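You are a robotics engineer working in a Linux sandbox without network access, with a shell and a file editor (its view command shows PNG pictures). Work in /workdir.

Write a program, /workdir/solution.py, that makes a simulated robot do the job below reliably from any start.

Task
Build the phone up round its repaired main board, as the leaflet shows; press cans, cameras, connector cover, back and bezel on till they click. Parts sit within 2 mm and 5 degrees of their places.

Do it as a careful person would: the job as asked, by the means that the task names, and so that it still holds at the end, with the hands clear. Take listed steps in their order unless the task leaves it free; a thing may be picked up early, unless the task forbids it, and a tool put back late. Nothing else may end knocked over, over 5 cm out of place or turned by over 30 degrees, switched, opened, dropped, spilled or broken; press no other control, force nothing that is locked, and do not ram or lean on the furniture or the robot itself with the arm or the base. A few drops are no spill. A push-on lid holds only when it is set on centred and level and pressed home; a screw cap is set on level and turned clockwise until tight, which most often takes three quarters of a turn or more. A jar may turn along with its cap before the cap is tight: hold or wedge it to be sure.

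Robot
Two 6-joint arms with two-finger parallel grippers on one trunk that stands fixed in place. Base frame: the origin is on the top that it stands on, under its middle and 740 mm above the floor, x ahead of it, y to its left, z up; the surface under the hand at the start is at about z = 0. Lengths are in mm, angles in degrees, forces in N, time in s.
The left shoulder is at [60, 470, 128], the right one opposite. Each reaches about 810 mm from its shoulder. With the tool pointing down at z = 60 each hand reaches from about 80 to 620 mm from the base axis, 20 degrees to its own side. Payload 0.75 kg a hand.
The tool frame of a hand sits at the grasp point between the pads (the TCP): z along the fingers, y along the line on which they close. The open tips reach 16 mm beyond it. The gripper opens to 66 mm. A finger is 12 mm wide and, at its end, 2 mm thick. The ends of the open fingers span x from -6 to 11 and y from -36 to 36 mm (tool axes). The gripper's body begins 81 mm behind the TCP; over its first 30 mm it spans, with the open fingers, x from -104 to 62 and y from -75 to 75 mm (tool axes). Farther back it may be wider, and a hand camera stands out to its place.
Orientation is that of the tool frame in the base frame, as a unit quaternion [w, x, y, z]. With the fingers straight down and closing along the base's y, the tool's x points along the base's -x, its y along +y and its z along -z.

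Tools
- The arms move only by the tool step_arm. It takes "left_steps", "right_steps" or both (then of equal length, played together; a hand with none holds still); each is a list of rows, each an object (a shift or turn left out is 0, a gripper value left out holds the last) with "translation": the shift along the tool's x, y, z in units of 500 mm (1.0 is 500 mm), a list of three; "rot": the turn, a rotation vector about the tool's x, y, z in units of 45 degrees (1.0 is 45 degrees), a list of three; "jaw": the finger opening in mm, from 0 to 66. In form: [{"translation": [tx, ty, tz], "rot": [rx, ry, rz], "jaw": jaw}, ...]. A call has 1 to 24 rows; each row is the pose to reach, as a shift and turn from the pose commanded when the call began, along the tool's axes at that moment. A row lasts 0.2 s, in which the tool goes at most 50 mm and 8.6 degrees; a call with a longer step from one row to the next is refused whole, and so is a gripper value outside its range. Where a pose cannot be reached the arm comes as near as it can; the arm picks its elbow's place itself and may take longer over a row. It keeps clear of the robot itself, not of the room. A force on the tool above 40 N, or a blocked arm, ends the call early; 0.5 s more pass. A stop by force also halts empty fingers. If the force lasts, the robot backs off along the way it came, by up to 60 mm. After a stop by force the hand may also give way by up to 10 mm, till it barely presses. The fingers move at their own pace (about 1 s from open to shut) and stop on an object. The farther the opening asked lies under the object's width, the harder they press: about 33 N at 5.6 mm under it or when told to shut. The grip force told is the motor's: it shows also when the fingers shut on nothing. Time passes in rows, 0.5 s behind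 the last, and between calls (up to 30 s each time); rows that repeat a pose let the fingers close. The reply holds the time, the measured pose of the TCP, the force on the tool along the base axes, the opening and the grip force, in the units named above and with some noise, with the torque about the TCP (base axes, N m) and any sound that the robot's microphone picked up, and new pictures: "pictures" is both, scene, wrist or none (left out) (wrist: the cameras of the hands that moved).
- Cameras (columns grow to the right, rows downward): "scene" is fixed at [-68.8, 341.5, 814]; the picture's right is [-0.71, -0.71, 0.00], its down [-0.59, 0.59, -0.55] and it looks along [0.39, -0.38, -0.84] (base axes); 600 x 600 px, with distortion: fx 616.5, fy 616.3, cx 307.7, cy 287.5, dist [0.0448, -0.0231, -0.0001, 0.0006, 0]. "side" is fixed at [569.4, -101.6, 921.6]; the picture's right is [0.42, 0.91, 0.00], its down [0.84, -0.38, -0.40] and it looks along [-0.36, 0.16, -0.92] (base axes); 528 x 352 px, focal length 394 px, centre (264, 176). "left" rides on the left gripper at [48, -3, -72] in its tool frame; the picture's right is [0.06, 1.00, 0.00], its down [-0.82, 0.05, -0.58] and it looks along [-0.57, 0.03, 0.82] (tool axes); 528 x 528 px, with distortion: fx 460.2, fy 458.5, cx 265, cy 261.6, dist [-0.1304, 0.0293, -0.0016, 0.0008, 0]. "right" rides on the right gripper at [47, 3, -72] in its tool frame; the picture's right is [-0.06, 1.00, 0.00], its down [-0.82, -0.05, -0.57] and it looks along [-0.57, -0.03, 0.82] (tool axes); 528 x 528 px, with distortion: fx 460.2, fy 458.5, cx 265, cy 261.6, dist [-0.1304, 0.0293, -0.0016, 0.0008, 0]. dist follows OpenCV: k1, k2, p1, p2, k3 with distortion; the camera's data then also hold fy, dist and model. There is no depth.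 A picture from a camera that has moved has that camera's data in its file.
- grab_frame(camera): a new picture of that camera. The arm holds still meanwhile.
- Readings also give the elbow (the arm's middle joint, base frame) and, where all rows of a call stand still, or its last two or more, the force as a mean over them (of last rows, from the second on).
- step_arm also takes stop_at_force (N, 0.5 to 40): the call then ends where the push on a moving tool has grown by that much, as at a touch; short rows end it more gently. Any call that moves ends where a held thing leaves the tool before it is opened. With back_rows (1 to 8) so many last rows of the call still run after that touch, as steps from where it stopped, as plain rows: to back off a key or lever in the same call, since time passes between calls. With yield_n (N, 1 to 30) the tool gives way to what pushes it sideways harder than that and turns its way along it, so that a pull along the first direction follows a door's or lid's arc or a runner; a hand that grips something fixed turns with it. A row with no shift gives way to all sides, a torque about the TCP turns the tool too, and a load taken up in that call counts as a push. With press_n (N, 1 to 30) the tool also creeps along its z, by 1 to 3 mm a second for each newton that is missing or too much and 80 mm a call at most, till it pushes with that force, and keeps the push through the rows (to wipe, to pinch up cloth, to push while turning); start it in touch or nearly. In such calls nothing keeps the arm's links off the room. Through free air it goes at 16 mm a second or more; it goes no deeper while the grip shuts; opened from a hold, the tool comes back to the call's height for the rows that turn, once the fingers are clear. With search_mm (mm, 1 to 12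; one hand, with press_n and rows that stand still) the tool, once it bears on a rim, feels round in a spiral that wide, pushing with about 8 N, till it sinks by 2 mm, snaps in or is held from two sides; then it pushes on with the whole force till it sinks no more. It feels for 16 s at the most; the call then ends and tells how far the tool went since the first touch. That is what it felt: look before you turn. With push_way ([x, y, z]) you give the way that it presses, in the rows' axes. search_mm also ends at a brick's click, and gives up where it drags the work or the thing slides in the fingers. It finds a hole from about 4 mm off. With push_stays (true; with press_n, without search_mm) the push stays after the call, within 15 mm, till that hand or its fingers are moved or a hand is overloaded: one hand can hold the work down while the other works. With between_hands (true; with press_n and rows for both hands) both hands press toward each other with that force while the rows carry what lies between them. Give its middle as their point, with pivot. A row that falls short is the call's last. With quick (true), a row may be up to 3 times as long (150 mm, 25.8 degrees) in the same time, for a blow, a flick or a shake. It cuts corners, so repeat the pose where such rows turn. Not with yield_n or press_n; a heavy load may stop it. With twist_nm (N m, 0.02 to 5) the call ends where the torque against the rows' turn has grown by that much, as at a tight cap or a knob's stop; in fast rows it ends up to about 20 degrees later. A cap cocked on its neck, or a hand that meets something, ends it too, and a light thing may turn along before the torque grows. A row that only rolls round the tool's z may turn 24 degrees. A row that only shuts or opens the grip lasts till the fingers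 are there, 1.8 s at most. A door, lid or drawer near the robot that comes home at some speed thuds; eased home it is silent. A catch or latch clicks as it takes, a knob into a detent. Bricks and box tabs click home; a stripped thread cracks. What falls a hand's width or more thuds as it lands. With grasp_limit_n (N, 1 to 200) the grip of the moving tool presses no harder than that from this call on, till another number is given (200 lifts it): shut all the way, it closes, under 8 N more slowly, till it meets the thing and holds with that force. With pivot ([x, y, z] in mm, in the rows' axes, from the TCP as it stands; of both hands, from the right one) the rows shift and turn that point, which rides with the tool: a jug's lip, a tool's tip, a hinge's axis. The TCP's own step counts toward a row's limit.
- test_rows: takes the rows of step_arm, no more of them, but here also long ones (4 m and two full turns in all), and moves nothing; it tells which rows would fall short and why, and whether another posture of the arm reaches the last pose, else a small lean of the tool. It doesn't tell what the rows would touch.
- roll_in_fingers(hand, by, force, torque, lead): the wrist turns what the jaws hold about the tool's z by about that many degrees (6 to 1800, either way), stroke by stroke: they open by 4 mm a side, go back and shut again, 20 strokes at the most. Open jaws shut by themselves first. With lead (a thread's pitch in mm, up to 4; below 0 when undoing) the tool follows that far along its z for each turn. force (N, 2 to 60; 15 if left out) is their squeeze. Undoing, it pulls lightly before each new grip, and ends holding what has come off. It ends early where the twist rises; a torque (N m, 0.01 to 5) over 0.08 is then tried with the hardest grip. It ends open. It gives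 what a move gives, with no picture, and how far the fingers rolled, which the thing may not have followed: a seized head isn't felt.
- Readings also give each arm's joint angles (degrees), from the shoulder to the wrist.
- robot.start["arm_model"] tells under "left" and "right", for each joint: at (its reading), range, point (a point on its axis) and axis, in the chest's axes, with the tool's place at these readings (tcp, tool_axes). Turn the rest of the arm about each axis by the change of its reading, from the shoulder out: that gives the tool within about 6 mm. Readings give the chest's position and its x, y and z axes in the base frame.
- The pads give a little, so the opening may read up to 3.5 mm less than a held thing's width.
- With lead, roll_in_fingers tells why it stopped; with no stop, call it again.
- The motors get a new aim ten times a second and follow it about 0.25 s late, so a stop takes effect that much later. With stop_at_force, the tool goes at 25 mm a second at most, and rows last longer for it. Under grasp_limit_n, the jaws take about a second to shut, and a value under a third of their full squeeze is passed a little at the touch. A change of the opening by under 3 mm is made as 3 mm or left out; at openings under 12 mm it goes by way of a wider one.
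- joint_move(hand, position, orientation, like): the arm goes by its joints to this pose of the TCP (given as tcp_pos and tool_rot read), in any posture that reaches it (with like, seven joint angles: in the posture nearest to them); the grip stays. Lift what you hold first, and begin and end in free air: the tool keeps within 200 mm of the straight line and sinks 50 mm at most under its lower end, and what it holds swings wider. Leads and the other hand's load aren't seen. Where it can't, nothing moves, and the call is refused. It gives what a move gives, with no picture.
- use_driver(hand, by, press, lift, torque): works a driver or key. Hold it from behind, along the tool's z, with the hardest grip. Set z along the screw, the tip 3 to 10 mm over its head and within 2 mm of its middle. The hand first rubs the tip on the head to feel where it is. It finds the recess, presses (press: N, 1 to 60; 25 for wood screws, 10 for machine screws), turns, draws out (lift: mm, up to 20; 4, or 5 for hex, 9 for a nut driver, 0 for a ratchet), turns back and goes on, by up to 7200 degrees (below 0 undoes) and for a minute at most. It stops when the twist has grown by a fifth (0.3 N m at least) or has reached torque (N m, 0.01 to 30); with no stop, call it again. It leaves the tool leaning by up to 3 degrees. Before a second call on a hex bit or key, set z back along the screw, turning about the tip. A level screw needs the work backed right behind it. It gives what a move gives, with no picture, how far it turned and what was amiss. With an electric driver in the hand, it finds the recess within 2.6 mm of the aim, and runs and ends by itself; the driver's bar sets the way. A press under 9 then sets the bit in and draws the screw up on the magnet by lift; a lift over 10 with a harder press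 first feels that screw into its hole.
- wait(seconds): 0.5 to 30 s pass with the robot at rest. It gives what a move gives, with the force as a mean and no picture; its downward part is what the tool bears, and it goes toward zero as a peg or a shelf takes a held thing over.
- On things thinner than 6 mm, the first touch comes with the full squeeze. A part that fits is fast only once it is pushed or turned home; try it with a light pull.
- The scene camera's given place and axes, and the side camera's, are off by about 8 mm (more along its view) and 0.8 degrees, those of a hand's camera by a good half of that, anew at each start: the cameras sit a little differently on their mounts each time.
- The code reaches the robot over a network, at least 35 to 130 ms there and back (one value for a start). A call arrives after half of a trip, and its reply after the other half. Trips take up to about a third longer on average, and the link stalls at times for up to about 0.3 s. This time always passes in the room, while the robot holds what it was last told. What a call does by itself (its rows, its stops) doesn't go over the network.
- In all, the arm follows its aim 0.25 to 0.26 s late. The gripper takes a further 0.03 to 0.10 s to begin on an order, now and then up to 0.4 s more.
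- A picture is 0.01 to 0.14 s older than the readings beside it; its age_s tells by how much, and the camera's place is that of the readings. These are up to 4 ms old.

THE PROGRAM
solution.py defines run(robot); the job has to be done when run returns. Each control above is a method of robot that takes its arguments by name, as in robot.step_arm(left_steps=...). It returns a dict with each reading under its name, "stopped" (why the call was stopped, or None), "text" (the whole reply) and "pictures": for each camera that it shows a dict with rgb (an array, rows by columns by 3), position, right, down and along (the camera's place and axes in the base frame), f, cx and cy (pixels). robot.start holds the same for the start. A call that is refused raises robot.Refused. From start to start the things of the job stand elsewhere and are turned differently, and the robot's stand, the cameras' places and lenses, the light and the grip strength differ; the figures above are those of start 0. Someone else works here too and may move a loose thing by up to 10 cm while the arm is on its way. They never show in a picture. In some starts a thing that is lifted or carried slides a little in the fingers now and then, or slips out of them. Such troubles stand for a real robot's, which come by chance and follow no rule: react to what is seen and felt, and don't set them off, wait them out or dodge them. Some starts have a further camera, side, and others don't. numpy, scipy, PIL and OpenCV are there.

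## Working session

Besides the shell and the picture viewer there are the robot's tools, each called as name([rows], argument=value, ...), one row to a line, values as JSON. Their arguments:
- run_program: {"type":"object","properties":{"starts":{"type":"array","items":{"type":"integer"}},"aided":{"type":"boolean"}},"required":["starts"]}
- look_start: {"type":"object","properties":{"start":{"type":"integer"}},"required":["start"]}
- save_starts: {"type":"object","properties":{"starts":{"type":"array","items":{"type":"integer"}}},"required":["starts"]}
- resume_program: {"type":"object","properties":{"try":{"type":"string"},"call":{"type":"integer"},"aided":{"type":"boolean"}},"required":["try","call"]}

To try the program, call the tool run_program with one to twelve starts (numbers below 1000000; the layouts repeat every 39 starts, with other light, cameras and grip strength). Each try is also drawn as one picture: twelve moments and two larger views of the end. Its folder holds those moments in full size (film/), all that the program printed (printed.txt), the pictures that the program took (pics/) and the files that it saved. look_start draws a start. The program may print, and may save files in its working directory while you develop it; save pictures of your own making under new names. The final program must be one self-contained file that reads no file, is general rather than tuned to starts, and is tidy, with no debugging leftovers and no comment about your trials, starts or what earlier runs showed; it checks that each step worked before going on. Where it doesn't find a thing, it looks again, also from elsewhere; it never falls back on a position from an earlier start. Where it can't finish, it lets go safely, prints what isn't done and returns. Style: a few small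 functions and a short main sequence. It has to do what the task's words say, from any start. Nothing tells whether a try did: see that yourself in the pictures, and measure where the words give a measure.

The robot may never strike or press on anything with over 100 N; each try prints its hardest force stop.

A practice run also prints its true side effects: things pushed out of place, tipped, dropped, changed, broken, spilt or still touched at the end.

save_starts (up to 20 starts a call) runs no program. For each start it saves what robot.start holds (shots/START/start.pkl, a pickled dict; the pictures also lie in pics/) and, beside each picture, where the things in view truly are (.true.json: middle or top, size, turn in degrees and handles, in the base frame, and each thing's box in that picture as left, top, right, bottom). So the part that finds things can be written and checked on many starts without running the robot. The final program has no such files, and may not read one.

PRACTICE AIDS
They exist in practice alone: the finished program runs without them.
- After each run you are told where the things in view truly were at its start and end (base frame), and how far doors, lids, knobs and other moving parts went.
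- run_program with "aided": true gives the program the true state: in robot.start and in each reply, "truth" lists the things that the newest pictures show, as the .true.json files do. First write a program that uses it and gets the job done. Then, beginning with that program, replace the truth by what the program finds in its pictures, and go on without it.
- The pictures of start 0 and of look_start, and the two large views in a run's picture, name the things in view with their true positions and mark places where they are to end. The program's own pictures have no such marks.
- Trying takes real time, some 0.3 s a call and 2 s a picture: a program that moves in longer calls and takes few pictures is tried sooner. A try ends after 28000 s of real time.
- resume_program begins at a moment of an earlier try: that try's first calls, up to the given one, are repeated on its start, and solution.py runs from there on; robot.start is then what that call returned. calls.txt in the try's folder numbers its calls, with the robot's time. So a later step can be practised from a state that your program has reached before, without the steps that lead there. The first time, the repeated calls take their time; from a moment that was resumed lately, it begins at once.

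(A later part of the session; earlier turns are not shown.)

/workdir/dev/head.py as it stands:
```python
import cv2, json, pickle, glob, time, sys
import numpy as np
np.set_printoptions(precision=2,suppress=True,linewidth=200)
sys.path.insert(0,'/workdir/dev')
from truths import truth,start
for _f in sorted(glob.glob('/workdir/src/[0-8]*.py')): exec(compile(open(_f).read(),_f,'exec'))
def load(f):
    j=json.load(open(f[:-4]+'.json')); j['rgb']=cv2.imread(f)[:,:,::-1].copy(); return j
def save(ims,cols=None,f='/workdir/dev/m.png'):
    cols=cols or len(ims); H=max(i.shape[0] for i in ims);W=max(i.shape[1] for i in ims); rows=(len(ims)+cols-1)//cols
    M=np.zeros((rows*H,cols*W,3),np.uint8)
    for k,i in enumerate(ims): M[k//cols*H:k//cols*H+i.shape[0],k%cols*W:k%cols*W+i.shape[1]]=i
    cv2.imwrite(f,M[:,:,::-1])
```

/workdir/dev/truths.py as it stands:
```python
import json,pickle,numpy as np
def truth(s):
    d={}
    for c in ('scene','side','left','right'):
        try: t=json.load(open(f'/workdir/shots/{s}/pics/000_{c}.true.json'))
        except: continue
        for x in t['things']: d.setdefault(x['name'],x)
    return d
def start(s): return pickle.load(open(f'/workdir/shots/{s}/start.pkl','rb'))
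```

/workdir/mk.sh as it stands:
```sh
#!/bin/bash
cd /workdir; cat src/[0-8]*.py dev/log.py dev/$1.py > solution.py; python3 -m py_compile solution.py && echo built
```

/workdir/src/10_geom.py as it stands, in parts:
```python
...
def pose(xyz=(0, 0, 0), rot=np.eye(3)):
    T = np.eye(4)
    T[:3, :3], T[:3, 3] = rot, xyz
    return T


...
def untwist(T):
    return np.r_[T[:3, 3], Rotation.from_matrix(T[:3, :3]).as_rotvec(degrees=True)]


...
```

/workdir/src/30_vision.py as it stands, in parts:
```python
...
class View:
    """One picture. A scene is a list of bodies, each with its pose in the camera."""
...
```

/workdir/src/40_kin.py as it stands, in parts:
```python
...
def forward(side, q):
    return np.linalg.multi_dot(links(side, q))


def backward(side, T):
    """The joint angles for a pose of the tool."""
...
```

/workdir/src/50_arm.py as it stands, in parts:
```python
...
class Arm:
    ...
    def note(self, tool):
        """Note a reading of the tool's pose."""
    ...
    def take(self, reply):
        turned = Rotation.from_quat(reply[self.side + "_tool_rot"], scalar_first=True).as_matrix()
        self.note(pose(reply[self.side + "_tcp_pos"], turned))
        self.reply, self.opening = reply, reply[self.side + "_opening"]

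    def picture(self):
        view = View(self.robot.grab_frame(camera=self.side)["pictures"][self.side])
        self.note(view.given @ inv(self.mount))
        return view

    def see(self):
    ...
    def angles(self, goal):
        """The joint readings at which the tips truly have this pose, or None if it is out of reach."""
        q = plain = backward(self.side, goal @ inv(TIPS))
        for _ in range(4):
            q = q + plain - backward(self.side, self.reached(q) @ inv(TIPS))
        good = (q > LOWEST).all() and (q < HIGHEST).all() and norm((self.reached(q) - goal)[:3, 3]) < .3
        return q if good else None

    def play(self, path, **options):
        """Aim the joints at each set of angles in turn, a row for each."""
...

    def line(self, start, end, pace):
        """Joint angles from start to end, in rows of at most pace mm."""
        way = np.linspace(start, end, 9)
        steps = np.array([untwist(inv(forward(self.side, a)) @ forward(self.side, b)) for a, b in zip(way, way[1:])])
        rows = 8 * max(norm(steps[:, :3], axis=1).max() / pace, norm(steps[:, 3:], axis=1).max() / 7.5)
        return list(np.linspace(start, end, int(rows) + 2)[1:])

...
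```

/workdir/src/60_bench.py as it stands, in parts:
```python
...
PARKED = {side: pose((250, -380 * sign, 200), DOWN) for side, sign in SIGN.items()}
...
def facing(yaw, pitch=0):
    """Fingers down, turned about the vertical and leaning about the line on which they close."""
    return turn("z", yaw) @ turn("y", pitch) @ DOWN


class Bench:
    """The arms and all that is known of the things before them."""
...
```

```bash
cd /workdir; head -40 runs/018_start3/full.txt; echo; sed -n 9,200p runs/018_start1/full.txt | cut -c1-150
```

```text
  v001 left mat         n 447 share 0.75 [-1.98 -1.16  0.63 -1.37  0.79 -1.09] sd [ 5.  5. 10.  3.] 0.2s
  v001 left mat         n 435 share 0.75 [ 0.01  0.02  0.01 -0.03  0.02 -0.  ] sd [1. 1. 2. 1.] 0.0s
  v002 fingers          n  84 share 0.94 [ 1.47  1.51 -1.39  0.27  0.23  0.01] sd [3.67 3.57 3.59 0.41] 0.1s
  v003 fingers          n  84 share 0.92 [-0.   -0.01 -0.   -0.01  0.01 -0.01] sd [0.09 0.05 0.13 0.15] 0.0s
  v004 jig              n 462 share 0.83 [-1.63 -1.31  0.8  -0.04  0.01  0.15] sd [ 5.  5. 10.  3.] 0.2s
  v004 jig              n 458 share 0.83 [ 0.   -0.   -0.01  0.   -0.01  0.  ] sd [1. 1. 2. 1.] 0.0s
  v005 jig              n 459 share 0.84 [ 0.07  0.09  0.13  0.   -0.03 -0.01] sd [0.29 0.27 0.29 0.15] 0.0s
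  v005 frame            n1197 share 0.69 [ 0.08 -0.02  0.03  0.    0.01  0.02] sd [0.42 0.41 0.21 0.32] 0.0s
== kept main board at t= 15.8
  v006 left mat         n 153 share 0.89 [-1.9  -0.98  0.09  0.03  0.11  0.05] sd [2.89 2.21 1.73 0.35] 0.1s
  v006 main board       n1361 share 0.75 [ 0.31  0.01 -0.03 -0.03 -0.01  0.03] sd [1.66 1.66 0.21 2.92] 0.1s
  v007 left mat         n 104 share 0.91 [-0.11 -0.2  -0.04 -0.01  0.05 -0.  ] sd [0.32 0.28 0.39 0.11] 0.0s
  v007 main board       n1222 share 0.67 [-0.   -0.02 -0.06  0.   -0.01 -0.01] sd [0.2  0.11 0.22 0.19] 0.0s
  settle True 3s [ 2.81 -1.58 -9.56 -0.06 -0.21 -0.04] -> [ 0.3  -0.48  0.06  0.58  4.52  0.11]
  v008 left mat         n 104 share 0.94 [-0.12  0.31 -0.21 -0.02  0.05  0.01] sd [0.42 0.36 0.35 0.1 ] 0.0s
  v008 main board       n1183 share 0.64 [-0.01 -0.04 -0.04  0.02 -0.03  0.04] sd [0.22 0.09 0.15 0.14] 0.0s
  settle True 7s [ 2.91 -2.01 -0.08  0.44  4.32  0.28] -> [ 0.27  0.07 -0.01  0.41  6.33  0.14]
  v009 left mat         n  90 share 0.91 [ 0.08 -0.07  0.22  0.01 -0.02  0.01] sd [0.26 0.2  0.24 0.08] 0.0s
  v009 main board       n1102 share 0.41 [0.59 0.2  0.02 0.02 0.03 0.92] sd [0.62 0.61 0.14 1.51] 0.1s
  !! t=36.9 stopped in row 3 (left hand): the held thing left the tool; the commanded pose is now the measured one ['stopped in row 3 (left hand): the held thing left the tool; the commanded pose is now the measured one']
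  v010 left mat         n  96 share 0.84 [ 0.14 -0.15 -0.09 -0.04  0.01  0.01] sd [0.26 0.19 0.25 0.07] 0.0s
  v010 main board       n 829 share 0.18 [-0.01 -0.24 -0.01  0.02  0.05 -0.03] sd [0.63 0.61 0.17 1.53] 0.1s
main board held 8.8 0.0 [ 0.37 -2.53  0.47]
  v011 jig              n  73 share 0.98 [-0.55 -0.57 -0.88  0.01  0.07  0.01] sd [1.22 1.16 1.15 0.14] 0.0s
  v011 frame            n 135 share 0.71 [-0.03  0.    0.04  0.01 -0.02  0.08] sd [0.37 0.31 0.59 0.17] 0.0s
  v011 main board       n 657 share 0.11 [ 0.04 -0.29 -0.01 -0.02 -0.03  0.37] sd [0.63 0.61 0.17 1.53] 0.0s
  v012 jig              n  93 share 0.01 [ 0. -0. -0.  0.  0. -0.] sd [0.24 0.21 0.28 0.1 ] 0.0s
  v012 frame            n 182 share 0.24 [ 0.1   0.15  0.05 -0.   -0.01  0.  ] sd [0.23 0.2  0.27 0.1 ] 0.0s
  v012 main board       n 658 share 0.16 [ 0.05 -0.31 -0.   -0.01 -0.03  0.2 ] sd [0.63 0.61 0.17 1.53] 0.1s
  settle True 6s [ 1.13 -1.3  -5.21 -0.32 -0.29 -0.23] -> [ 0.07  0.15 -0.65  0.03 -0.42 -0.14]
  v013 jig              n  89 share 0.02 [ 0.02 -0.02 -0.01 -0.    0.   -0.  ] sd [0.26 0.23 0.3  0.1 ] 0.0s
  v013 frame            n 168 share 0.31 [0.48 0.07 0.33 0.02 0.01 0.  ] sd [0.24 0.22 0.29 0.1 ] 0.0s
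  v013 main board       n 658 share 0.10 [-0.01  0.43 -0.   -0.01 -0.01 -0.53] sd [0.63 0.61 0.17 1.53] 0.0s
  settle True 5s [ 2.23 -0.29 -1.95 -0.03 -0.59 -0.15] -> [-0.11  0.14 -0.24 -0.05 -0.5  -0.14]
  v014 jig              n  86 share 0.93 [ 0.64  0.58  0.74  0.08 -0.02 -0.01] sd [0.27 0.24 0.32 0.1 ] 0.0s
  v014 frame            n 149 share 0.65 [ 0.05 -0.01  0.11  0.03 -0.02 -0.03] sd [0.15 0.13 0.23 0.09] 0.0s
  v014 main board       n 658 share 0.08 [-0.09  0.61  0.    0.    0.02 -1.3 ] sd [0.63 0.61 0.17 1.53] 0.0s
  settle True 6s [ 2.65 -0.96  0.72 -0.01 -0.86 -0.16] -> [-0.17 -0.17 -0.03 -0.1  -0.43 -0.17]
main board drop 7.545734744055517 miss [-0.17 -0.17 -0.03 -0.1  -0.43 -0.17]
  v015 jig              n 208 share 0.89 [-0.15 -0.25 -0.11 -0.01  0.03 -0.01] sd [0.23 0.22 0.28 0.09] 0.0s

== kept main board at t= 16.0
  v006 left mat         n 147 share 0.89 [-1.52  1.11 -0.02  0.04 -0.25  0.4 ] sd [2.7  1.94 1.4  0.32] 0.1s
  v006 main board       n1435 share 0.85 [ 0.14 -0.03  0.02 -0.02 -0.02 -0.06] sd [1.66 1.66 0.2  2.92] 0.1s
  v007 left mat         n 127 share 0.88 [-0.28  0.18  0.11  0.04 -0.02  0.1 ] sd [0.3  0.25 0.38 0.11] 0.0s
  v007 main board       n1353 share 0.80 [-0.02  0.03  0.03 -0.   -0.01 -0.01] sd [0.13 0.09 0.16 0.17] 0.0s
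  settle True 4s [-0.18  0.92 -9.44 -0.   -0.16  0.03] -> [-0.09  0.11  0.26  0.43  3.69  0.03]
  v008 left mat         n 120 share 0.87 [ 0.1   0.11  0.2   0.01 -0.07 -0.01] sd [0.32 0.31 0.31 0.09] 0.0s
  v008 main board       n1266 share 0.80 [-0.02  0.02  0.02 -0.02 -0.01 -0.01] sd [0.13 0.09 0.16 0.12] 0.0s
  settle True 4s [-1.32  1.92  0.51  0.5   3.72 -0.1 ] -> [ 0.18 -0.41 -0.03  0.24  3.73  0.02]
  v009 left mat         n 108 share 0.87 [-0.04 -0.06 -0.04 -0.01  0.01 -0.01] sd [0.2  0.17 0.24 0.08] 0.0s
  v009 main board       n1212 share 0.79 [-0.15  1.43  0.02 -0.   -0.02 -0.13] sd [0.61 0.6  0.14 1.5 ] 0.1s
  v010 left mat         n 128 share 0.82 [ 0.04 -0.14  0.13 -0.02 -0.01  0.  ] sd [0.24 0.2  0.28 0.07] 0.0s
  v010 main board       n1253 share 0.79 [-0.02  0.02  0.01  0.04  0.03  0.02] sd [0.12 0.11 0.16 0.33] 0.0s
main board held 37.4 9.8 [ 1.44  0.06 -1.61]
  v011 jig              n  79 share 0.91 [ 1.86 -0.3   0.46  0.05 -0.03 -0.01] sd [1.69 0.96 1.   0.13] 0.1s
  v011 frame            n 149 share 0.80 [-0.2   0.02 -0.09 -0.    0.    0.06] sd [0.22 0.3  0.69 0.17] 0.0s
  v011 main board       n1242 share 0.79 [-0.01  0.    0.01  0.01 -0.06 -0.  ] sd [0.06 0.04 0.13 0.12] 0.0s
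  v012 jig              n  85 share 0.87 [-0.22  0.1  -0.12 -0.02  0.    0.02] sd [0.21 0.23 0.48 0.1 ] 0.0s
  v012 frame            n 154 share 0.64 [-0.1   0.04 -0.04  0.    0.   -0.02] sd [0.14 0.17 0.41 0.1 ] 0.0s
  v012 main board       n1255 share 0.78 [-0.    0.    0.01  0.01 -0.05 -0.  ] sd [0.05 0.03 0.11 0.09] 0.0s
  settle True 3s [ 0.16  0.1  -6.93 -0.28 -0.19  0.24] -> [ 0.05 -0.38  0.53 -0.03  0.24  0.2 ]
  v013 jig              n 113 share 0.95 [-0.08  0.39 -0.25  0.04  0.09 -0.  ] sd [0.19 0.19 0.33 0.09] 0.0s
  v013 frame            n 163 share 0.60 [ 0.01  0.05 -0.04 -0.01 -0.04 -0.  ] sd [0.13 0.11 0.2  0.09] 0.0s
  v013 main board       n1259 share 0.78 [-0.    0.    0.01  0.   -0.03 -0.  ] sd [0.05 0.02 0.1  0.08] 0.0s
  settle True 22s [-1.07  1.02 -1.15  0.13  0.22  0.13] -> [ 0.03 -0.45  0.07 -0.14  0.07  0.02]
  v014 jig              n 114 share 0.92 [-0.1   0.03 -0.1   0.    0.04  0.01] sd [0.18 0.17 0.24 0.09] 0.0s
  v014 frame            n 162 share 0.24 [ 0.03  0.02 -0.03 -0.   -0.01 -0.  ] sd [0.11 0.09 0.18 0.08] 0.0s
  v014 main board       n1259 share 0.79 [-0.01  0.    0.01 -0.   -0.01 -0.  ] sd [0.04 0.02 0.09 0.07] 0.0s
  settle True 2s [-1.06  1.24  0.15  0.11  0.05 -0.07] -> [-0.06 -0.16 -0.17 -0.1   0.39  0.03]
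main board drop 8.674079431007383 miss [-0.06 -0.16 -0.17 -0.1   0.39  0.03]
  v015 jig              n 185 share 0.91 [-0.05  0.06 -0.11  0.03  0.03  0.02] sd [0.21 0.18 0.24 0.09] 0.0s
  v015 frame            n 349 share 0.35 [ 0.03 -0.03 -0.    0.    0.01 -0.  ] sd [0.12 0.1  0.19 0.08] 0.0s
  v015 main board       n1328 share 0.72 [ 1.09  1.27  0.32  0.47 -0.43 -0.51] sd [1.   1.   0.53 2.  ] 0.1s
main board sits [ 1.09  1.27  0.3   0.47 -0.43 -0.51]
== kept large can at t= 74.0
  v016 left mat         n 302 share 0.72 [ 0.16  0.06  0.15  0.01 -0.04  0.02] sd [0.5  0.68 0.59 0.09] 0.0s
  v016 large can        n 137 share 0.64 [ 0.08  0.07 -0.02  0.01 -0.    0.4 ] sd [1.66 1.66 0.21 2.92] 0.1s
  v017 left mat         n 263 share 0.80 [-0.   -0.23 -0.1  -0.02 -0.01 -0.01] sd [0.2  0.21 0.25 0.08] 0.0s
  v017 large can        n 137 share 0.53 [-0.01 -0.07 -0.01  0.01 -0.01  0.1 ] sd [0.13 0.11 0.17 0.4 ] 0.0s
  settle True 10s [ 0.31 -0.21 -7.92 -0.03 -0.19  0.13] -> [ 0.45 -0.28  0.21  0.27  2.65 -0.21]
  v018 left mat         n 239 share 0.86 [ 0.12 -0.07  0.15  0.02 -0.04 -0.02] sd [0.19 0.2  0.21 0.08] 0.0s
  v018 large can        n 137 share 0.53 [-0.02 -0.06  0.02  0.02 -0.    0.05] sd [0.12 0.09 0.16 0.32] 0.0s
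  settle True 4s [-1.04  1.71  0.7   0.36  2.6  -0.23] -> [ 0.37  0.08  0.09  0.24  2.62 -0.18]
  v019 left mat         n 233 share 0.87 [ 0.03 -0.01  0.04  0.01 -0.02 -0.  ] sd [0.16 0.16 0.17 0.07] 0.0s
  v019 large can        n  98 share 0.58 [-0.13  0.77 -0.   -0.05  0.03  0.61] sd [0.61 0.6  0.15 1.52] 0.0s
  v020 left mat         n 297 share 0.65 [ 0.02 -0.01 -0.03 -0.01 -0.01  0.01] sd [0.18 0.19 0.2  0.07] 0.0s
  v020 large can        n 110 share 0.68 [-0.01  0.    0.01  0.   -0.01 -0.03] sd [0.14 0.12 0.18 0.51] 0.0s
large can held 21.6 9.9 [ 1.59  0.05 -0.09]
  v021 jig              n  94 share 0.94 [-0.16  0.26  0.11  0.03  0.02  0.03] sd [0.48 0.44 0.69 0.1 ] 0.0s
  v021 frame            n 228 share 0.40 [ 0.25  0.06 -0.24  0.02 -0.01  0.01] sd [0.22 0.13 0.33 0.09] 0.0s
  v021 main board       n 929 share 0.68 [ 0.03  0.04 -0.    0.25  0.06  0.01] sd [0.22 0.13 0.44 0.2 ] 0.0s
  v021 large can        n 108 share 0.68 [-0.01 -0.   -0.02 -0.    0.09 -0.01] sd [0.09 0.06 0.16 0.33] 0.0s
  v022 jig              n  83 share 0.89 [-0.08 -0.21 -0.18 -0.02  0.03  0.  ] sd [0.22 0.19 0.28 0.09] 0.0s
  v022 frame            n 200 share 0.36 [ 0.09  0.03 -0.07  0.   -0.    0.02] sd [0.18 0.11 0.23 0.09] 0.0s
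  v022 main board       n 878 share 0.66 [-0.06 -0.04  0.09  0.17  0.03  0.01] sd [0.15 0.09 0.29 0.16] 0.0s
  v022 large can        n 109 share 0.70 [-0.01 -0.   -0.    0.    0.02 -0.  ] sd [0.08 0.05 0.16 0.29] 0.0s
  settle True 13s [-1.94  0.72 -7.21  0.07 -0.11 -0.13] -> [-0.47 -0.79  1.04 -0.29 -0.42 -0.15]
  v023 jig              n  76 share 0.91 [-0.01 -0.11 -0.03 -0.01  0.01 -0.  ] sd [0.2  0.17 0.25 0.09] 0.0s
  v023 frame            n 185 share 0.35 [ 0.07  0.02 -0.09 -0.   -0.02 -0.01] sd [0.17 0.11 0.21 0.09] 0.0s
  v023 main board       n 869 share 0.14 [ 0.   -0.    0.01 -0.01 -0.03 -0.  ] sd [0.13 0.08 0.24 0.13] 0.0s
  v023 large can        n 110 share 0.37 [-0.   -0.    0.01  0.02  0.02  0.01] sd [0.08 0.05 0.16 0.27] 0.0s
  settle False 25s [-1.66  0.82 -0.39 -0.14 -0.41 -0.24] -> [-0.63 -0.53  0.31 -0.19 -0.33 -0.3 ]
  v024 jig              n  77 share 0.92 [-0.01 -0.18 -0.08 -0.02  0.01  0.  ] sd [0.2  0.16 0.25 0.09] 0.0s
  v024 frame            n 186 share 0.09 [-0.01 -0.01  0.01  0.    0.   -0.  ] sd [0.16 0.11 0.21 0.09] 0.0s
  v024 main board       n 871 share 0.13 [ 0.01  0.    0.01 -0.01  0.    0.  ] sd [0.13 0.08 0.25 0.13] 0.0s
  v024 large can        n 110 share 0.40 [-0.   -0.    0.01 -0.    0.02  0.02] sd [0.08 0.05 0.16 0.27] 0.0s
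  settle False 25s [-1.97  1.21  0.41 -0.13 -0.33 -0.51] -> [-0.81 -0.67  0.29 -0.19 -0.65 -0.32]
large can drop 1.1130511984328328 miss [-0.81 -0.67  0.29 -0.19 -0.65 -0.32]
  v025 jig              n 143 share 0.93 [-0.11  0.13 -0.01  0.03  0.03  0.02] sd [0.23 0.2  0.26 0.09] 0.0s
  v025 frame            n 246 share 0.28 [-0.   -0.    0.01 -0.01  0.   -0.01] sd [0.15 0.11 0.22 0.08] 0.0s
  v025 main board       n1024 share 0.20 [ 0.01  0.01 -0.01 -0.    0.02 -0.01] sd [0.12 0.09 0.26 0.13] 0.0s
  v025 large can        n 152 share 0.57 [-0.75 -1.94 -0.08  0.8   0.6  -2.58] sd [1.01 1.   0.57 2.  ] 0.1s
large can sits [-0.73 -1.93 -0.1   0.66  0.54 -2.58]
== kept small can at t= 173.0
  v026 left mat         n 242 share 0.78 [ 0.14  0.05 -0.01  0.   -0.02 -0.  ] sd [0.43 0.54 0.51 0.09] 0.0s
  v026 small can        n  71 share 0.52 [ 0.21  0.01 -0.   -0.01 -0.    0.18] sd [1.66 1.66 0.18 2.92] 0.1s
  v027 left mat         n 217 share 0.83 [ 0.25 -0.03  0.13  0.02 -0.03 -0.02] sd [0.18 0.19 0.22 0.08] 0.0s
  v027 small can        n  71 share 0.45 [-0.02 -0.02  0.    0.   -0.    0.37] sd [0.17 0.12 0.16 1.01] 0.0s
  settle True 13s [-1.69  0.29 -8.48  0.03 -0.1   0.36] -> [ 0.28 -0.1   0.43 -0.03  1.62  0.08]
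  v028 left mat         n 200 share 0.83 [ 0.   -0.1   0.04  0.01 -0.02 -0.  ] sd [0.18 0.18 0.19 0.07] 0.0s
  v028 small can        n  71 share 0.55 [-0.03 -0.06  0.01  0.    0.    0.2 ] sd [0.13 0.09 0.15 0.77] 0.0s
  settle True 14s [-0.87  1.78  0.7   0.16  1.61  0.21] -> [ 0.18 -0.32  0.4   0.19  1.51 -0.03]
  v029 left mat         n 197 share 0.85 [ 0.    0.02  0.03  0.01 -0.01  0.01] sd [0.15 0.15 0.16 0.07] 0.0s
  v029 small can        n  51 share 0.50 [ 0.64  0.03  0.   -0.    0.01  0.  ] sd [0.61 0.6  0.15 1.62] 0.0s
  v030 left mat         n 244 share 0.67 [ 0.09 -0.02 -0.03 -0.01 -0.01 -0.01] sd [0.17 0.18 0.19 0.07] 0.0s
  v030 small can        n  61 share 0.37 [-0.02  0.02 -0.01 -0.   -0.02 -0.04] sd [0.14 0.23 0.18 0.99] 0.0s
small can held 13.7 10.0 [0.47 1.36 0.05]
  v031 jig              n  82 share 0.91 [-0.59 -0.08 -0.39 -0.04  0.09  0.05] sd [0.46 0.38 0.64 0.09] 0.0s
  v031 frame            n 222 share 0.24 [-0.02  0.03 -0.08  0.    0.01 -0.02] sd [0.2  0.14 0.35 0.09] 0.0s
  v031 main board       n 641 share 0.21 [ 0.03  0.   -0.01  0.01 -0.04  0.  ] sd [0.17 0.13 0.38 0.14] 0.0s
  v031 small can        n  50 share 0.04 [-0.  0. -0. -0. -0. -0.] sd [0.14 0.23 0.18 0.99] 0.0s
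  v032 jig              n  72 share 0.98 [ 0.1   0.21  0.28  0.03 -0.03 -0.  ] sd [0.24 0.2  0.37 0.09] 0.0s
  v032 frame            n 154 share 0.34 [-0.17 -0.22  0.4   0.    0.04 -0.01] sd [0.18 0.15 0.31 0.09] 0.0s
  v032 main board       n 519 share 0.18 [-0.   -0.01  0.01 -0.    0.02 -0.01] sd [0.16 0.14 0.35 0.14] 0.0s
  v032 small can        n  40 share 0.09 [-0.02 -0.01 -0.01 -0.   -0.01  0.02] sd [0.14 0.23 0.18 0.99] 0.0s
  settle True 4s [ -0.95   1.47 -10.77   0.08   0.13  -0.26] -> [ 0.34  0.12 -0.77 -0.02 -0.11 -0.03]
  v033 jig              n  72 share 0.98 [ 0.07  0.05  0.08  0.01 -0.01 -0.01] sd [0.21 0.19 0.33 0.08] 0.0s
  v033 frame            n 126 share 0.45 [-0.13 -0.15  0.26 -0.    0.03 -0.01] sd [0.18 0.15 0.29 0.09] 0.0s
  v033 main board       n 498 share 0.14 [-0.   -0.    0.    0.01  0.01 -0.01] sd [0.13 0.08 0.25 0.14] 0.0s
  v033 small can        n  61 share 0.12 [-0.01 -0.01 -0.01  0.   -0.   -0.01] sd [0.14 0.23 0.18 0.99] 0.0s
  settle True 10s [-1.1   1.72 -1.7   0.03 -0.09 -0.15] -> [ 0.26 -0.17  0.1  -0.43 -1.02 -0.1 ]
  v034 jig              n  72 share 0.97 [ 0.06 -0.05 -0.02 -0.01 -0.   -0.  ] sd [0.19 0.16 0.23 0.08] 0.0s
  v034 frame            n 146 share 0.40 [ 0.05  0.03 -0.12 -0.01 -0.01 -0.01] sd [0.14 0.1  0.2  0.09] 0.0s
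  v034 main board       n 465 share 0.24 [ 0.03  0.02 -0.02  0.02 -0.    0.01] sd [0.14 0.1  0.28 0.14] 0.0s
  v034 small can        n  61 share 0.30 [ 0.02  0.01  0.01  0.    0.01 -0.01] sd [0.14 0.23 0.18 0.99] 0.0s
  settle True 10s [-0.93  1.61  0.52 -0.3  -1.06 -0.23] -> [ 0.1   0.13 -0.23 -0.42 -1.51 -0.22]
small can drop 2.5970465204596267 miss [ 0.1   0.13 -0.23 -0.42 -1.51 -0.22]
  v035 jig              n 133 share 0.96 [-0.03  0.01 -0.05  0.01  0.02  0.  ] sd [0.23 0.19 0.26 0.08] 0.0s
  v035 frame            n 210 share 0.35 [ 0.01  0.03 -0.02  0.01 -0.01  0.01] sd [0.14 0.1  0.22 0.08] 0.0s
  v035 main board       n 460 share 0.23 [-0.02 -0.    0.02 -0.05  0.02  0.01] sd [0.14 0.1  0.29 0.13] 0.0s
  v035 small can        n  82 share 0.44 [-0.2  -0.36 -0.03  0.06  0.02  0.15] sd [1.01 1.01 0.59 2.  ] 0.0s
small can sits [ 0. -0.  0. -0.  0. -0.]
```

```bash
cd /workdir; cat > dev/t.py <<'E'
exec(open('/workdir/dev/head.py').read())
for s in (1,10):
  L=pickle.load(open(f'/workdir/runs/011_start{s}/log.pkl','rb'))
  for r in [start(s)]+[l['r'] for l in L if l['side']=='left' and l['r'].get('pictures')][:3]:
    tool=pose(r['left_tcp_pos'],Rotation.from_quat(r['left_tool_rot'],scalar_first=True).as_matrix())
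    print(s,untwist(inv(tool)@View(r['pictures']['left']).given))
L=pickle.load(open('runs/018_start1/log.pkl','rb'))
for l in L:
    if 17<l['t']<56: print(l['t'],l['q'],l['aim']-l['q'],l['tips'][:3,3],l['o'])
E
python3 dev/t.py; sed -n 14,40p runs/018_start1/calls.txt | cut -c1-150
```

```text
1 [ 47.63  -4.43 -71.05 -28.03 -26.42  83.71]
1 [ 47.6   -4.07 -70.62 -28.02 -26.51  83.67]
1 [ 47.42  -4.23 -70.45 -27.97 -26.43  83.67]
1 [ 47.33  -4.22 -70.75 -28.04 -26.5   83.59]
10 [ 46.87  -3.03 -70.95 -28.05 -26.55  83.69]
10 [ 46.24  -3.   -71.19 -28.02 -26.49  83.75]
10 [ 46.48  -2.79 -71.01 -28.01 -26.53  83.7 ]
10 [ 46.62  -2.98 -71.21 -28.   -26.54  83.62]
19.7 [ 52.66   0.13 124.27   2.93  55.96 -48.32] [-0.08  0.33 -0.35  0.1  -0.12  0.08] [246.5  227.66  42.28] 47.0
22.1 [ 52.17   2.66 125.92   3.38  51.57 -48.69] [ 0.02  0.28 -0.15 -0.11 -0.21  0.25] [249.44 227.84  21.88] 47.0
23.8 [ 53.65   2.66 127.74   0.45  47.96 -45.09] [-0.18  0.39  0.02  0.36 -0.35 -0.51] [250.8  226.75  14.7 ] 47.0
24.9 [ 54.09   2.62 128.56  -0.55  46.78 -43.98] [ 0.13  0.04 -0.12 -0.28 -0.15  0.33] [250.28 227.78  11.83] 47.0
25.9 [ 54.08   2.69 128.51  -0.6   46.42 -43.96] [-0.1   0.34  0.08 -0.26 -0.32  0.11] [251.29 226.56  11.73] 47.0
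27.2 [ 53.88   2.65 128.48   0.    47.49 -44.56] [-0.22  0.36 -0.52  0.28 -0.23 -0.42] [248.67 228.88  11.75] 47.0
28.3 [ 54.23   2.63 128.43  -0.86  47.05 -43.63] [ 0.02  0.03  0.07 -0.08 -0.55  0.12] [250.31 227.28  12.26] 47.0
29.3 [ 54.23   2.61 128.49  -0.89  46.78 -43.61] [-0.09  0.19  0.06 -0.06 -0.49 -0.  ] [250.72 226.8   12.15] 47.0
30.3 [ 54.13   2.63 128.49  -0.74  46.63 -43.81] [ 0.05  0.28  0.04 -0.22 -0.43  0.25] [251.08 226.47  12.03] 47.0
33.0 [ 54.22   2.62 128.57  -1.07  46.46 -43.66] [-0.03  0.29 -0.05  0.11 -0.25  0.1 ] [251.46 226.62  11.77] 37.4
35.4 [ 54.32  -0.73 126.02  -0.34  52.89 -44.4 ] [-0.08 -0.1  -0.19 -0.18 -0.34  0.11] [250.26 226.07  39.93] 37.4
38.9 [ 58.63  43.6   52.45  -0.54  83.26 -29.2 ] [ 0.05 -0.34 -0.41  0.1  -0.01  0.04] [358.18   7.93  56.79] 37.4
41.1 [ 58.82  44.23  54.33  -0.6   80.53 -29.14] [-0.02  0.02 -0.35  0.08 -0.17  0.38] [359.68   7.58  40.58] 37.4
42.6 [ 58.79  44.43  55.28  -0.38  79.32 -28.88] [-0.07  0.24 -0.51 -0.04 -0.04  0.1 ] [360.86   8.42  33.91] 37.4
43.8 [ 58.83  44.46  55.39  -0.76  78.69 -28.76] [ 0.05 -0.03 -0.09 -0.08  0.03  0.26] [362.62   7.31  33.17] 37.4
44.9 [ 58.82  44.47  55.45  -0.78  78.99 -28.77] [ 0.07 -0.55 -0.32 -0.04  0.42  0.22] [363.26   9.5   33.06] 37.4
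45.9 [ 58.8   44.33  55.94  -0.73  78.38 -28.79] [ 0.08  0.12 -0.03 -0.12 -0.29  0.34] [363.35   9.3   31.83] 37.4
46.8 [ 58.81  44.35  55.92  -0.76  78.27 -28.77] [ 0.05  0.48 -0.   -0.09 -0.56  0.33] [363.58   8.87  31.73] 37.6
47.8 [ 58.8   44.36  55.89  -0.76  78.29 -28.94] [ 0.07  0.56 -0.06 -0.09 -0.59  0.52] [363.69   8.88  31.83] 37.4
49.1 [ 58.94  44.35  55.86  -1.13  78.31 -28.57] [ 0.08  0.    0.08 -0.1  -0.36  0.31] [363.79   8.78  32.12] 37.4
50.1 [ 58.96  44.28  56.02  -1.17  78.11 -28.55] [ 0.09  0.35 -0.09 -0.07 -0.42  0.33] [363.81   8.65  32.02] 37.4
51.1 [ 58.95  44.32  55.96  -1.17  78.13 -28.55] [ 0.1   0.35  0.12 -0.07 -0.63  0.35] [363.91   8.55  31.92] 37.4
52.0 [ 58.98  44.32  56.01  -1.31  78.01 -28.49] [ 0.08  0.43 -0.03  0.07 -0.48  0.31] [364.26   8.43  31.75] 37.4
53.0 [ 58.98  44.61  55.92  -1.36  78.06 -28.49] [ 0.21  0.1  -0.01  0.12 -0.41  0.41] [364.32   8.79  29.47] 37.4
54.4 [ 58.82  44.64  55.83  -0.88  78.1  -28.5 ] [ 0.09 -0.03 -0.39  0.03  0.2  -0.01] [364.17   8.57  29.46] 37.4
55.5 [ 58.8   44.61  55.53  -0.65  78.37 -28.56] [ 0.09  0.02 -0.15 -0.15 -0.01  0.02] [363.84   7.86  31.21] 37.4
14 22.1 s step_arm
15 22.1 s grab_frame
16 23.8 s step_arm
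17 24.9 s step_arm
18 25.9 s step_arm
19 25.9 s grab_frame
20 27.2 s step_arm
21 28.3 s step_arm
22 29.3 s step_arm
23 30.3 s step_arm
24 33.0 s step_arm
25 33.1 s grab_frame
26 35.4 s step_arm
27 35.4 s grab_frame
28 38.9 s step_arm
29 38.9 s grab_frame
30 41.1 s step_arm
31 41.1 s grab_frame
32 42.6 s step_arm
33 43.8 s step_arm
34 43.8 s grab_frame
35 44.9 s step_arm
36 45.9 s step_arm
37 46.8 s step_arm
38 47.8 s step_arm
39 49.1 s step_arm
40 50.1 s step_arm
```

```bash
cd /workdir; ls runs/018_start1/pics | head -30 | tr '\n' ' '; cat > dev/t.py <<'E'
exec(open('/workdir/dev/head.py').read())
L=pickle.load(open('runs/018_start1/log.pkl','rb'))
calls=[l.split() for l in open('runs/018_start1/calls.txt') if 'grab' in l]
for f,c in list(zip(sorted(glob.glob('runs/018_start1/pics/*_left.json'))[1:],calls[1:]))[:14]:
    j=load(f[:-5]+'.png'); l=[l for l in L if l['t']<=float(c[1])+.01][-1]
    print(f[-14:],c,l['t'],untwist(inv(forward('left',l['q']))@View(j).given),j.get('age_s'))
E
python3 dev/t.py
```

```text
000_left.json 000_left.png 000_right.json 000_right.png 000_scene.json 000_scene.png 000_side.json 000_side.png 004_scene.json 004_scene.png 007_left.json 007_left.png 008_left.json 008_left.png 010_left.json 010_left.png 012_left.json 012_left.png 013_left.json 013_left.png 016_left.json 016_left.png 019_left.json 019_left.png 023_left.json 023_left.png 031_left.json 031_left.png 033_left.json 033_left.png /007_left.json ['5', '11.6', 's', 'grab_frame'] 11.6 [ 46.29  -3.9  -70.98 -28.11 -26.49  83.64] 0.028
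/008_left.json ['6', '12.3', 's', 'grab_frame'] 11.6 [ 46.19  -3.88 -71.21 -28.14 -26.52  83.64] 0.038
/010_left.json ['8', '14.0', 's', 'grab_frame'] 14.0 [ 46.21  -3.98 -71.06 -28.09 -26.5   83.58] 0.025
/012_left.json ['10', '16.1', 's', 'grab_frame'] 16.0 [ 46.54  -4.06 -70.75 -28.08 -26.39  83.65] 0.032
/013_left.json ['11', '16.6', 's', 'grab_frame'] 16.0 [ 46.46  -4.12 -70.75 -28.09 -26.4   83.64] 0.045
/016_left.json ['13', '19.8', 's', 'grab_frame'] 19.7 [ 46.13  -3.12 -70.5  -28.15 -26.49  83.63] 0.019
/019_left.json ['15', '22.1', 's', 'grab_frame'] 22.1 [ 46.2   -3.   -70.67 -28.07 -26.39  83.54] 0.039
/023_left.json ['19', '25.9', 's', 'grab_frame'] 25.9 [ 46.12  -2.96 -70.79 -28.16 -26.44  83.58] 0.037
/031_left.json ['25', '33.1', 's', 'grab_frame'] 33.0 [ 45.97  -3.16 -70.5  -28.13 -26.52  83.61] 0.034
/033_left.json ['27', '35.4', 's', 'grab_frame'] 35.4 [ 46.04  -3.2  -71.01 -28.11 -26.41  83.56] 0.018
/036_left.json ['29', '38.9', 's', 'grab_frame'] 38.9 [ 45.87  -3.41 -70.93 -28.27 -26.62  83.63] 0.028
/038_left.json ['31', '41.1', 's', 'grab_frame'] 41.1 [ 46.07  -3.53 -70.78 -28.15 -26.52  83.53] 0.029
/041_left.json ['34', '43.8', 's', 'grab_frame'] 43.8 [ 46.3   -3.06 -70.84 -28.11 -26.48  83.66] 0.029
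/068_left.json ['57', '66.1', 's', 'grab_frame'] 66.1 [ 46.22  -3.43 -70.7  -28.17 -26.56  83.59] 0.032
```

```bash
cd /workdir; cat > dev/t.py <<'E'
exec(open('/workdir/dev/head.py').read())
for f in ['shots/1','runs/011_start1','runs/016_start1','runs/018_start1']:
    j=json.load(open(f+'/pics/000_left.json')); print(f,j['position'],j['along'])
print(start(1)['left_tcp_pos'],start(1)['left_tool_rot'],start(1)['pictures']['left']['position'])
L=pickle.load(open(f'/workdir/runs/011_start1/log.pkl','rb'))
fs=sorted(glob.glob('runs/011_start1/pics/*_left.json'))[1:]
for f,r in zip(fs,[l['r'] for l in L if l['side']=='left' and l['r'].get('pictures')]):
    tool=pose(r['left_tcp_pos'],Rotation.from_quat(r['left_tool_rot'],scalar_first=True).as_matrix())
    print(untwist(inv(tool)@View(r['pictures']['left']).given),json.load(open(f))['position'],r['pictures']['left']['position'],r['left_opening'],norm((forward('left',backward('left',tool))-tool)))
E
python3 dev/t.py | cut -c1-170
```

```text
shots/1 [242.5, 199.4, 354.1] [0.5683, 0.0403, -0.8219]
runs/011_start1 [242.5, 199.4, 354.1] [0.5683, 0.0403, -0.8219]
runs/016_start1 [242.5, 199.4, 354.1] [0.5683, 0.0403, -0.8219]
runs/018_start1 [242.5, 199.4, 354.1] [0.5683, 0.0403, -0.8219]
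[289.7, 204.4, 282.8] [-0.003, 0.0, 1.0, 0.004] [242.5 199.4 354.1]
[ 47.6   -4.07 -70.62 -28.02 -26.51  83.67] [223.0, 213.4, 160.3] [223.  213.4 160.3] 66.1 3.7354552472528674e-10
[ 47.42  -4.23 -70.45 -27.97 -26.43  83.67] [218.5, 225.5, 147.2] [218.5 225.5 147.2] 66.1 3.5643120774917584e-10
[ 47.33  -4.22 -70.75 -28.04 -26.5   83.59] [216.8, 195.5, 135.1] [216.8 195.5 135.1] 66.1 3.925883699464603e-10
[ 47.58  -4.28 -70.77 -28.1  -26.45  83.59] [226.5, 131.7, 148.5] [226.5 131.7 148.5] 66.1 3.358618513113336e-10
[ 47.7   -4.38 -70.69 -28.   -26.42  83.69] [290.4, 153.5, 156.8] [290.4 153.5 156.8] 66.1 3.417838368631917e-10
[ 48.19  -4.27 -70.57 -27.96 -26.49  83.63] [348.3, 97.6, 148.0] [348.3  97.6 148. ] 66.1 2.791047512372888e-10
[ 47.32  -4.25 -70.72 -28.1  -26.58  83.57] [369.6, 184.8, 144.4] [369.6 184.8 144.4] 66.1 2.5549434973053765e-10
[ 47.58  -4.19 -70.67 -28.03 -26.44  83.66] [162.9, 147.8, 146.6] [162.9 147.8 146.6] 66.1 3.6853181352816635e-10
[ 46.13  -3.8  -71.14 -28.14 -26.47  83.59] [223.7, 173.8, 156.5] [223.7 173.8 156.5] 66.1 3.0680044596697143e-10
[ 45.77  -3.53 -71.07 -28.12 -26.45  83.65] [383.2, 156.2, 153.1] [383.2 156.2 153.1] 66.1 2.683141419548727e-10
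[ 46.02  -2.4  -71.59 -28.18 -26.41  83.66] [361.2, 179.5, 151.2] [361.2 179.5 151.2] 66.1 2.792166183339178e-10
[ 45.99  -3.12 -71.01 -28.14 -26.6   83.59] [283.5, 162.1, 160.3] [283.5 162.1 160.3] 66.1 3.0138905072617104e-10
[ 46.07  -3.06 -71.14 -28.07 -26.6   83.64] [303.8, 201.1, 145.6] [303.8 201.1 145.6] 66.1 2.660837227408769e-10
[ 45.99  -3.47 -71.23 -28.15 -26.47  83.69] [243.3, 271.8, 156.7] [243.3 271.8 156.7] 66.1 4.043503283390901e-10
[ 46.01  -3.28 -71.14 -28.1  -26.6   83.59] [236.3, 248.0, 159.8] [236.3 248.  159.8] 66.1 3.7273157250060885e-10
[ 47.5   -4.16 -70.74 -28.05 -26.43  83.56] [209.6, 219.5, 150.3] [209.6 219.5 150.3] 66.1 3.81560530292678e-10
[ 48.89  -3.17 -70.46 -28.07 -26.48  83.63] [229.0, 181.9, 151.0] [229.  181.9 151. ] 66.1 4.485722189756765e-10
[ 48.68  -2.99 -70.86 -28.   -26.39  83.62] [267.3, 113.2, 142.1] [267.3 113.2 142.1] 66.1 3.6443125920093193e-10
[ 48.53  -2.38 -70.48 -27.98 -26.47  83.62] [301.4, 99.7, 145.8] [301.4  99.7 145.8] 66.1 3.31991146297299e-10
[ 47.53  -3.98 -71.   -27.94 -26.48  83.68] [182.8, 13.6, 152.0] [182.8  13.6 152. ] 66.1 3.064231664273685e-10
[ 47.74  -4.19 -70.63 -28.02 -26.39  83.66] [256.4, -6.7, 150.5] [256.4  -6.7 150.5] 66.1 2.6123579700358396e-10
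[ 46.56  -3.85 -70.97 -28.08 -26.5   83.54] [319.3, 44.8, 150.1] [319.3  44.8 150.1] 66.1 2.614054330713548e-10
[ 45.93  -3.2  -71.05 -28.05 -26.48  83.62] [341.3, 72.3, 136.9] [341.3  72.3 136.9] 66.1 2.5308194518993886e-10
[ 45.87  -2.56 -70.97 -28.08 -26.5   83.61] [289.2, 52.4, 130.1] [289.2  52.4 130.1] 66.1 2.3167802496411867e-10
[ 47.75  -4.25 -70.56 -27.99 -26.53  83.53] [164.4, 19.8, 116.1] [164.4  19.8 116.1] 66.1 2.6930599582931714e-10
[ 48.99  -2.36 -70.54 -28.06 -26.41  83.65] [333.6, -68.5, 146.5] [333.6 -68.5 146.5] 66.1 2.6013411375769217e-10
[ 48.53  -2.41 -70.34 -28.05 -26.49  83.58] [307.1, -49.3, 151.2] [307.1 -49.3 151.2] 66.1 2.647696051264783e-10
[ 47.8   -4.2  -70.9  -28.1  -26.51  83.62] [253.4, 166.5, 185.4] [253.4 166.5 185.4] 66.1 4.798649037668159e-10
[ 47.65  -4.06 -70.91 -28.01 -26.51  83.64] [253.4, 166.9, 185.3] [253.4 166.9 185.3] 50.0 4.800854779422457e-10
[ 48.05  -4.02 -70.61 -27.99 -26.58  83.65] [253.3, 167.3, 185.1] [253.3 167.3 185.1] 40.0 4.802522320182194e-10
[ 47.9   -4.22 -70.51 -28.01 -26.47  83.59] [253.3, 167.6, 185.0] [253.3 167.6 185. ] 30.1 4.810613502518332e-10
[ 47.98  -4.26 -70.61 -28.03 -26.52  83.57] [252.9, 167.4, 185.3] [252.9 167.4 185.3] 20.0 4.811435328822189e-10
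[ 48.04  -4.26 -70.71 -28.02 -26.47  83.61] [252.9, 167.6, 185.4] [252.9 167.6 185.4] 12.1 4.820771913683522e-10
[ 48.    -4.26 -70.7  -28.   -26.42  83.64] [253.0, 167.9, 185.5] [253.  167.9 185.5] 7.9 4.825622036115762e-10
```

```bash
cd /workdir; python3 - <<'E'
s=open('src/50_arm.py').read()
s=s.replace('''        view = View(self.robot.grab_frame(camera=self.side)["pictures"][self.side])
        self.note(view.given @ inv(self.mount))
        return view
''','''        self.play([self.aim], pictures="wrist")
        return View(self.reply["pictures"][self.side])
''')
s=s.replace('''    def line(''','''    def swing(self, q):
        """Go to these joint angles in free air; this also fixes the pose from which later rows count."""
        T = forward(self.side, q - SAG)
        turned = Rotation.from_matrix(T[:3, :3]).as_quat(scalar_first=True)
        self.aim = q
        self.take(self.robot.joint_move(hand=self.side, position=list(T[:3, 3]), orientation=list(turned),
                                        like=list(np.insert(q, 2, 0))))

    def line(''')
open('src/50_arm.py','w').write(s)
E
cat > dev/e12.py <<'E'
@quiet
def run(robot):
    global SAG
    SAG=np.zeros(6)
    b=Bench(robot); world=b.world; rng=np.random.default_rng(0)
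    out=[]
    for A in b.arms.values(): A.swing(A.angles(PARKED[A.side]))
    for side,poses in (('left',[pose((200,200,100),facing(-100,-12)),pose((350,130,100),facing(-80,-12)),pose((350,-50,100),facing(-90,-12)),pose((350,-50,100),facing(-90,-24))]),
                       ('right',[pose((300,-230,100),facing(90,0)),pose((330,-30,100),facing(90,0))])):
        A=b.arms[side]
        for T in poses:
            q=A.angles(T); A.swing(q); r=[]
            for sg in (1,-1,1,-1):
                d=sg*np.array([2,-3,3,3,3,3.])
                A.play(A.line(A.aim,q-d,20)+[q-d]); A.play(A.line(A.aim,q,6)+[q]*2); r.append((A.q-q))
            r=np.array(r); print(side,q.round(),'sag',r.mean(0),'band',np.abs(r[::2].mean(0)-r[1::2].mean(0))/2,'rep',np.abs(r[:2]-r[2:]).mean(0))
        if side=='left':
            for k in range(40): A.play([q+rng.normal(0,.3,6)])
            for sw in (0,1):
                if sw: A.swing(q)
                r=[]
                for sg in (1,-1):
                    d=sg*np.array([2,-3,3,3,3,3.])
                    A.play(A.line(A.aim,q-d,20)+[q-d]); A.play(A.line(A.aim,q,6)+[q]*2); r.append((A.q-q))
                print('   after',sw,np.mean(r,0))
        A.swing(A.angles(PARKED[side]))
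E
./mk.sh e12
```

```text
built
```

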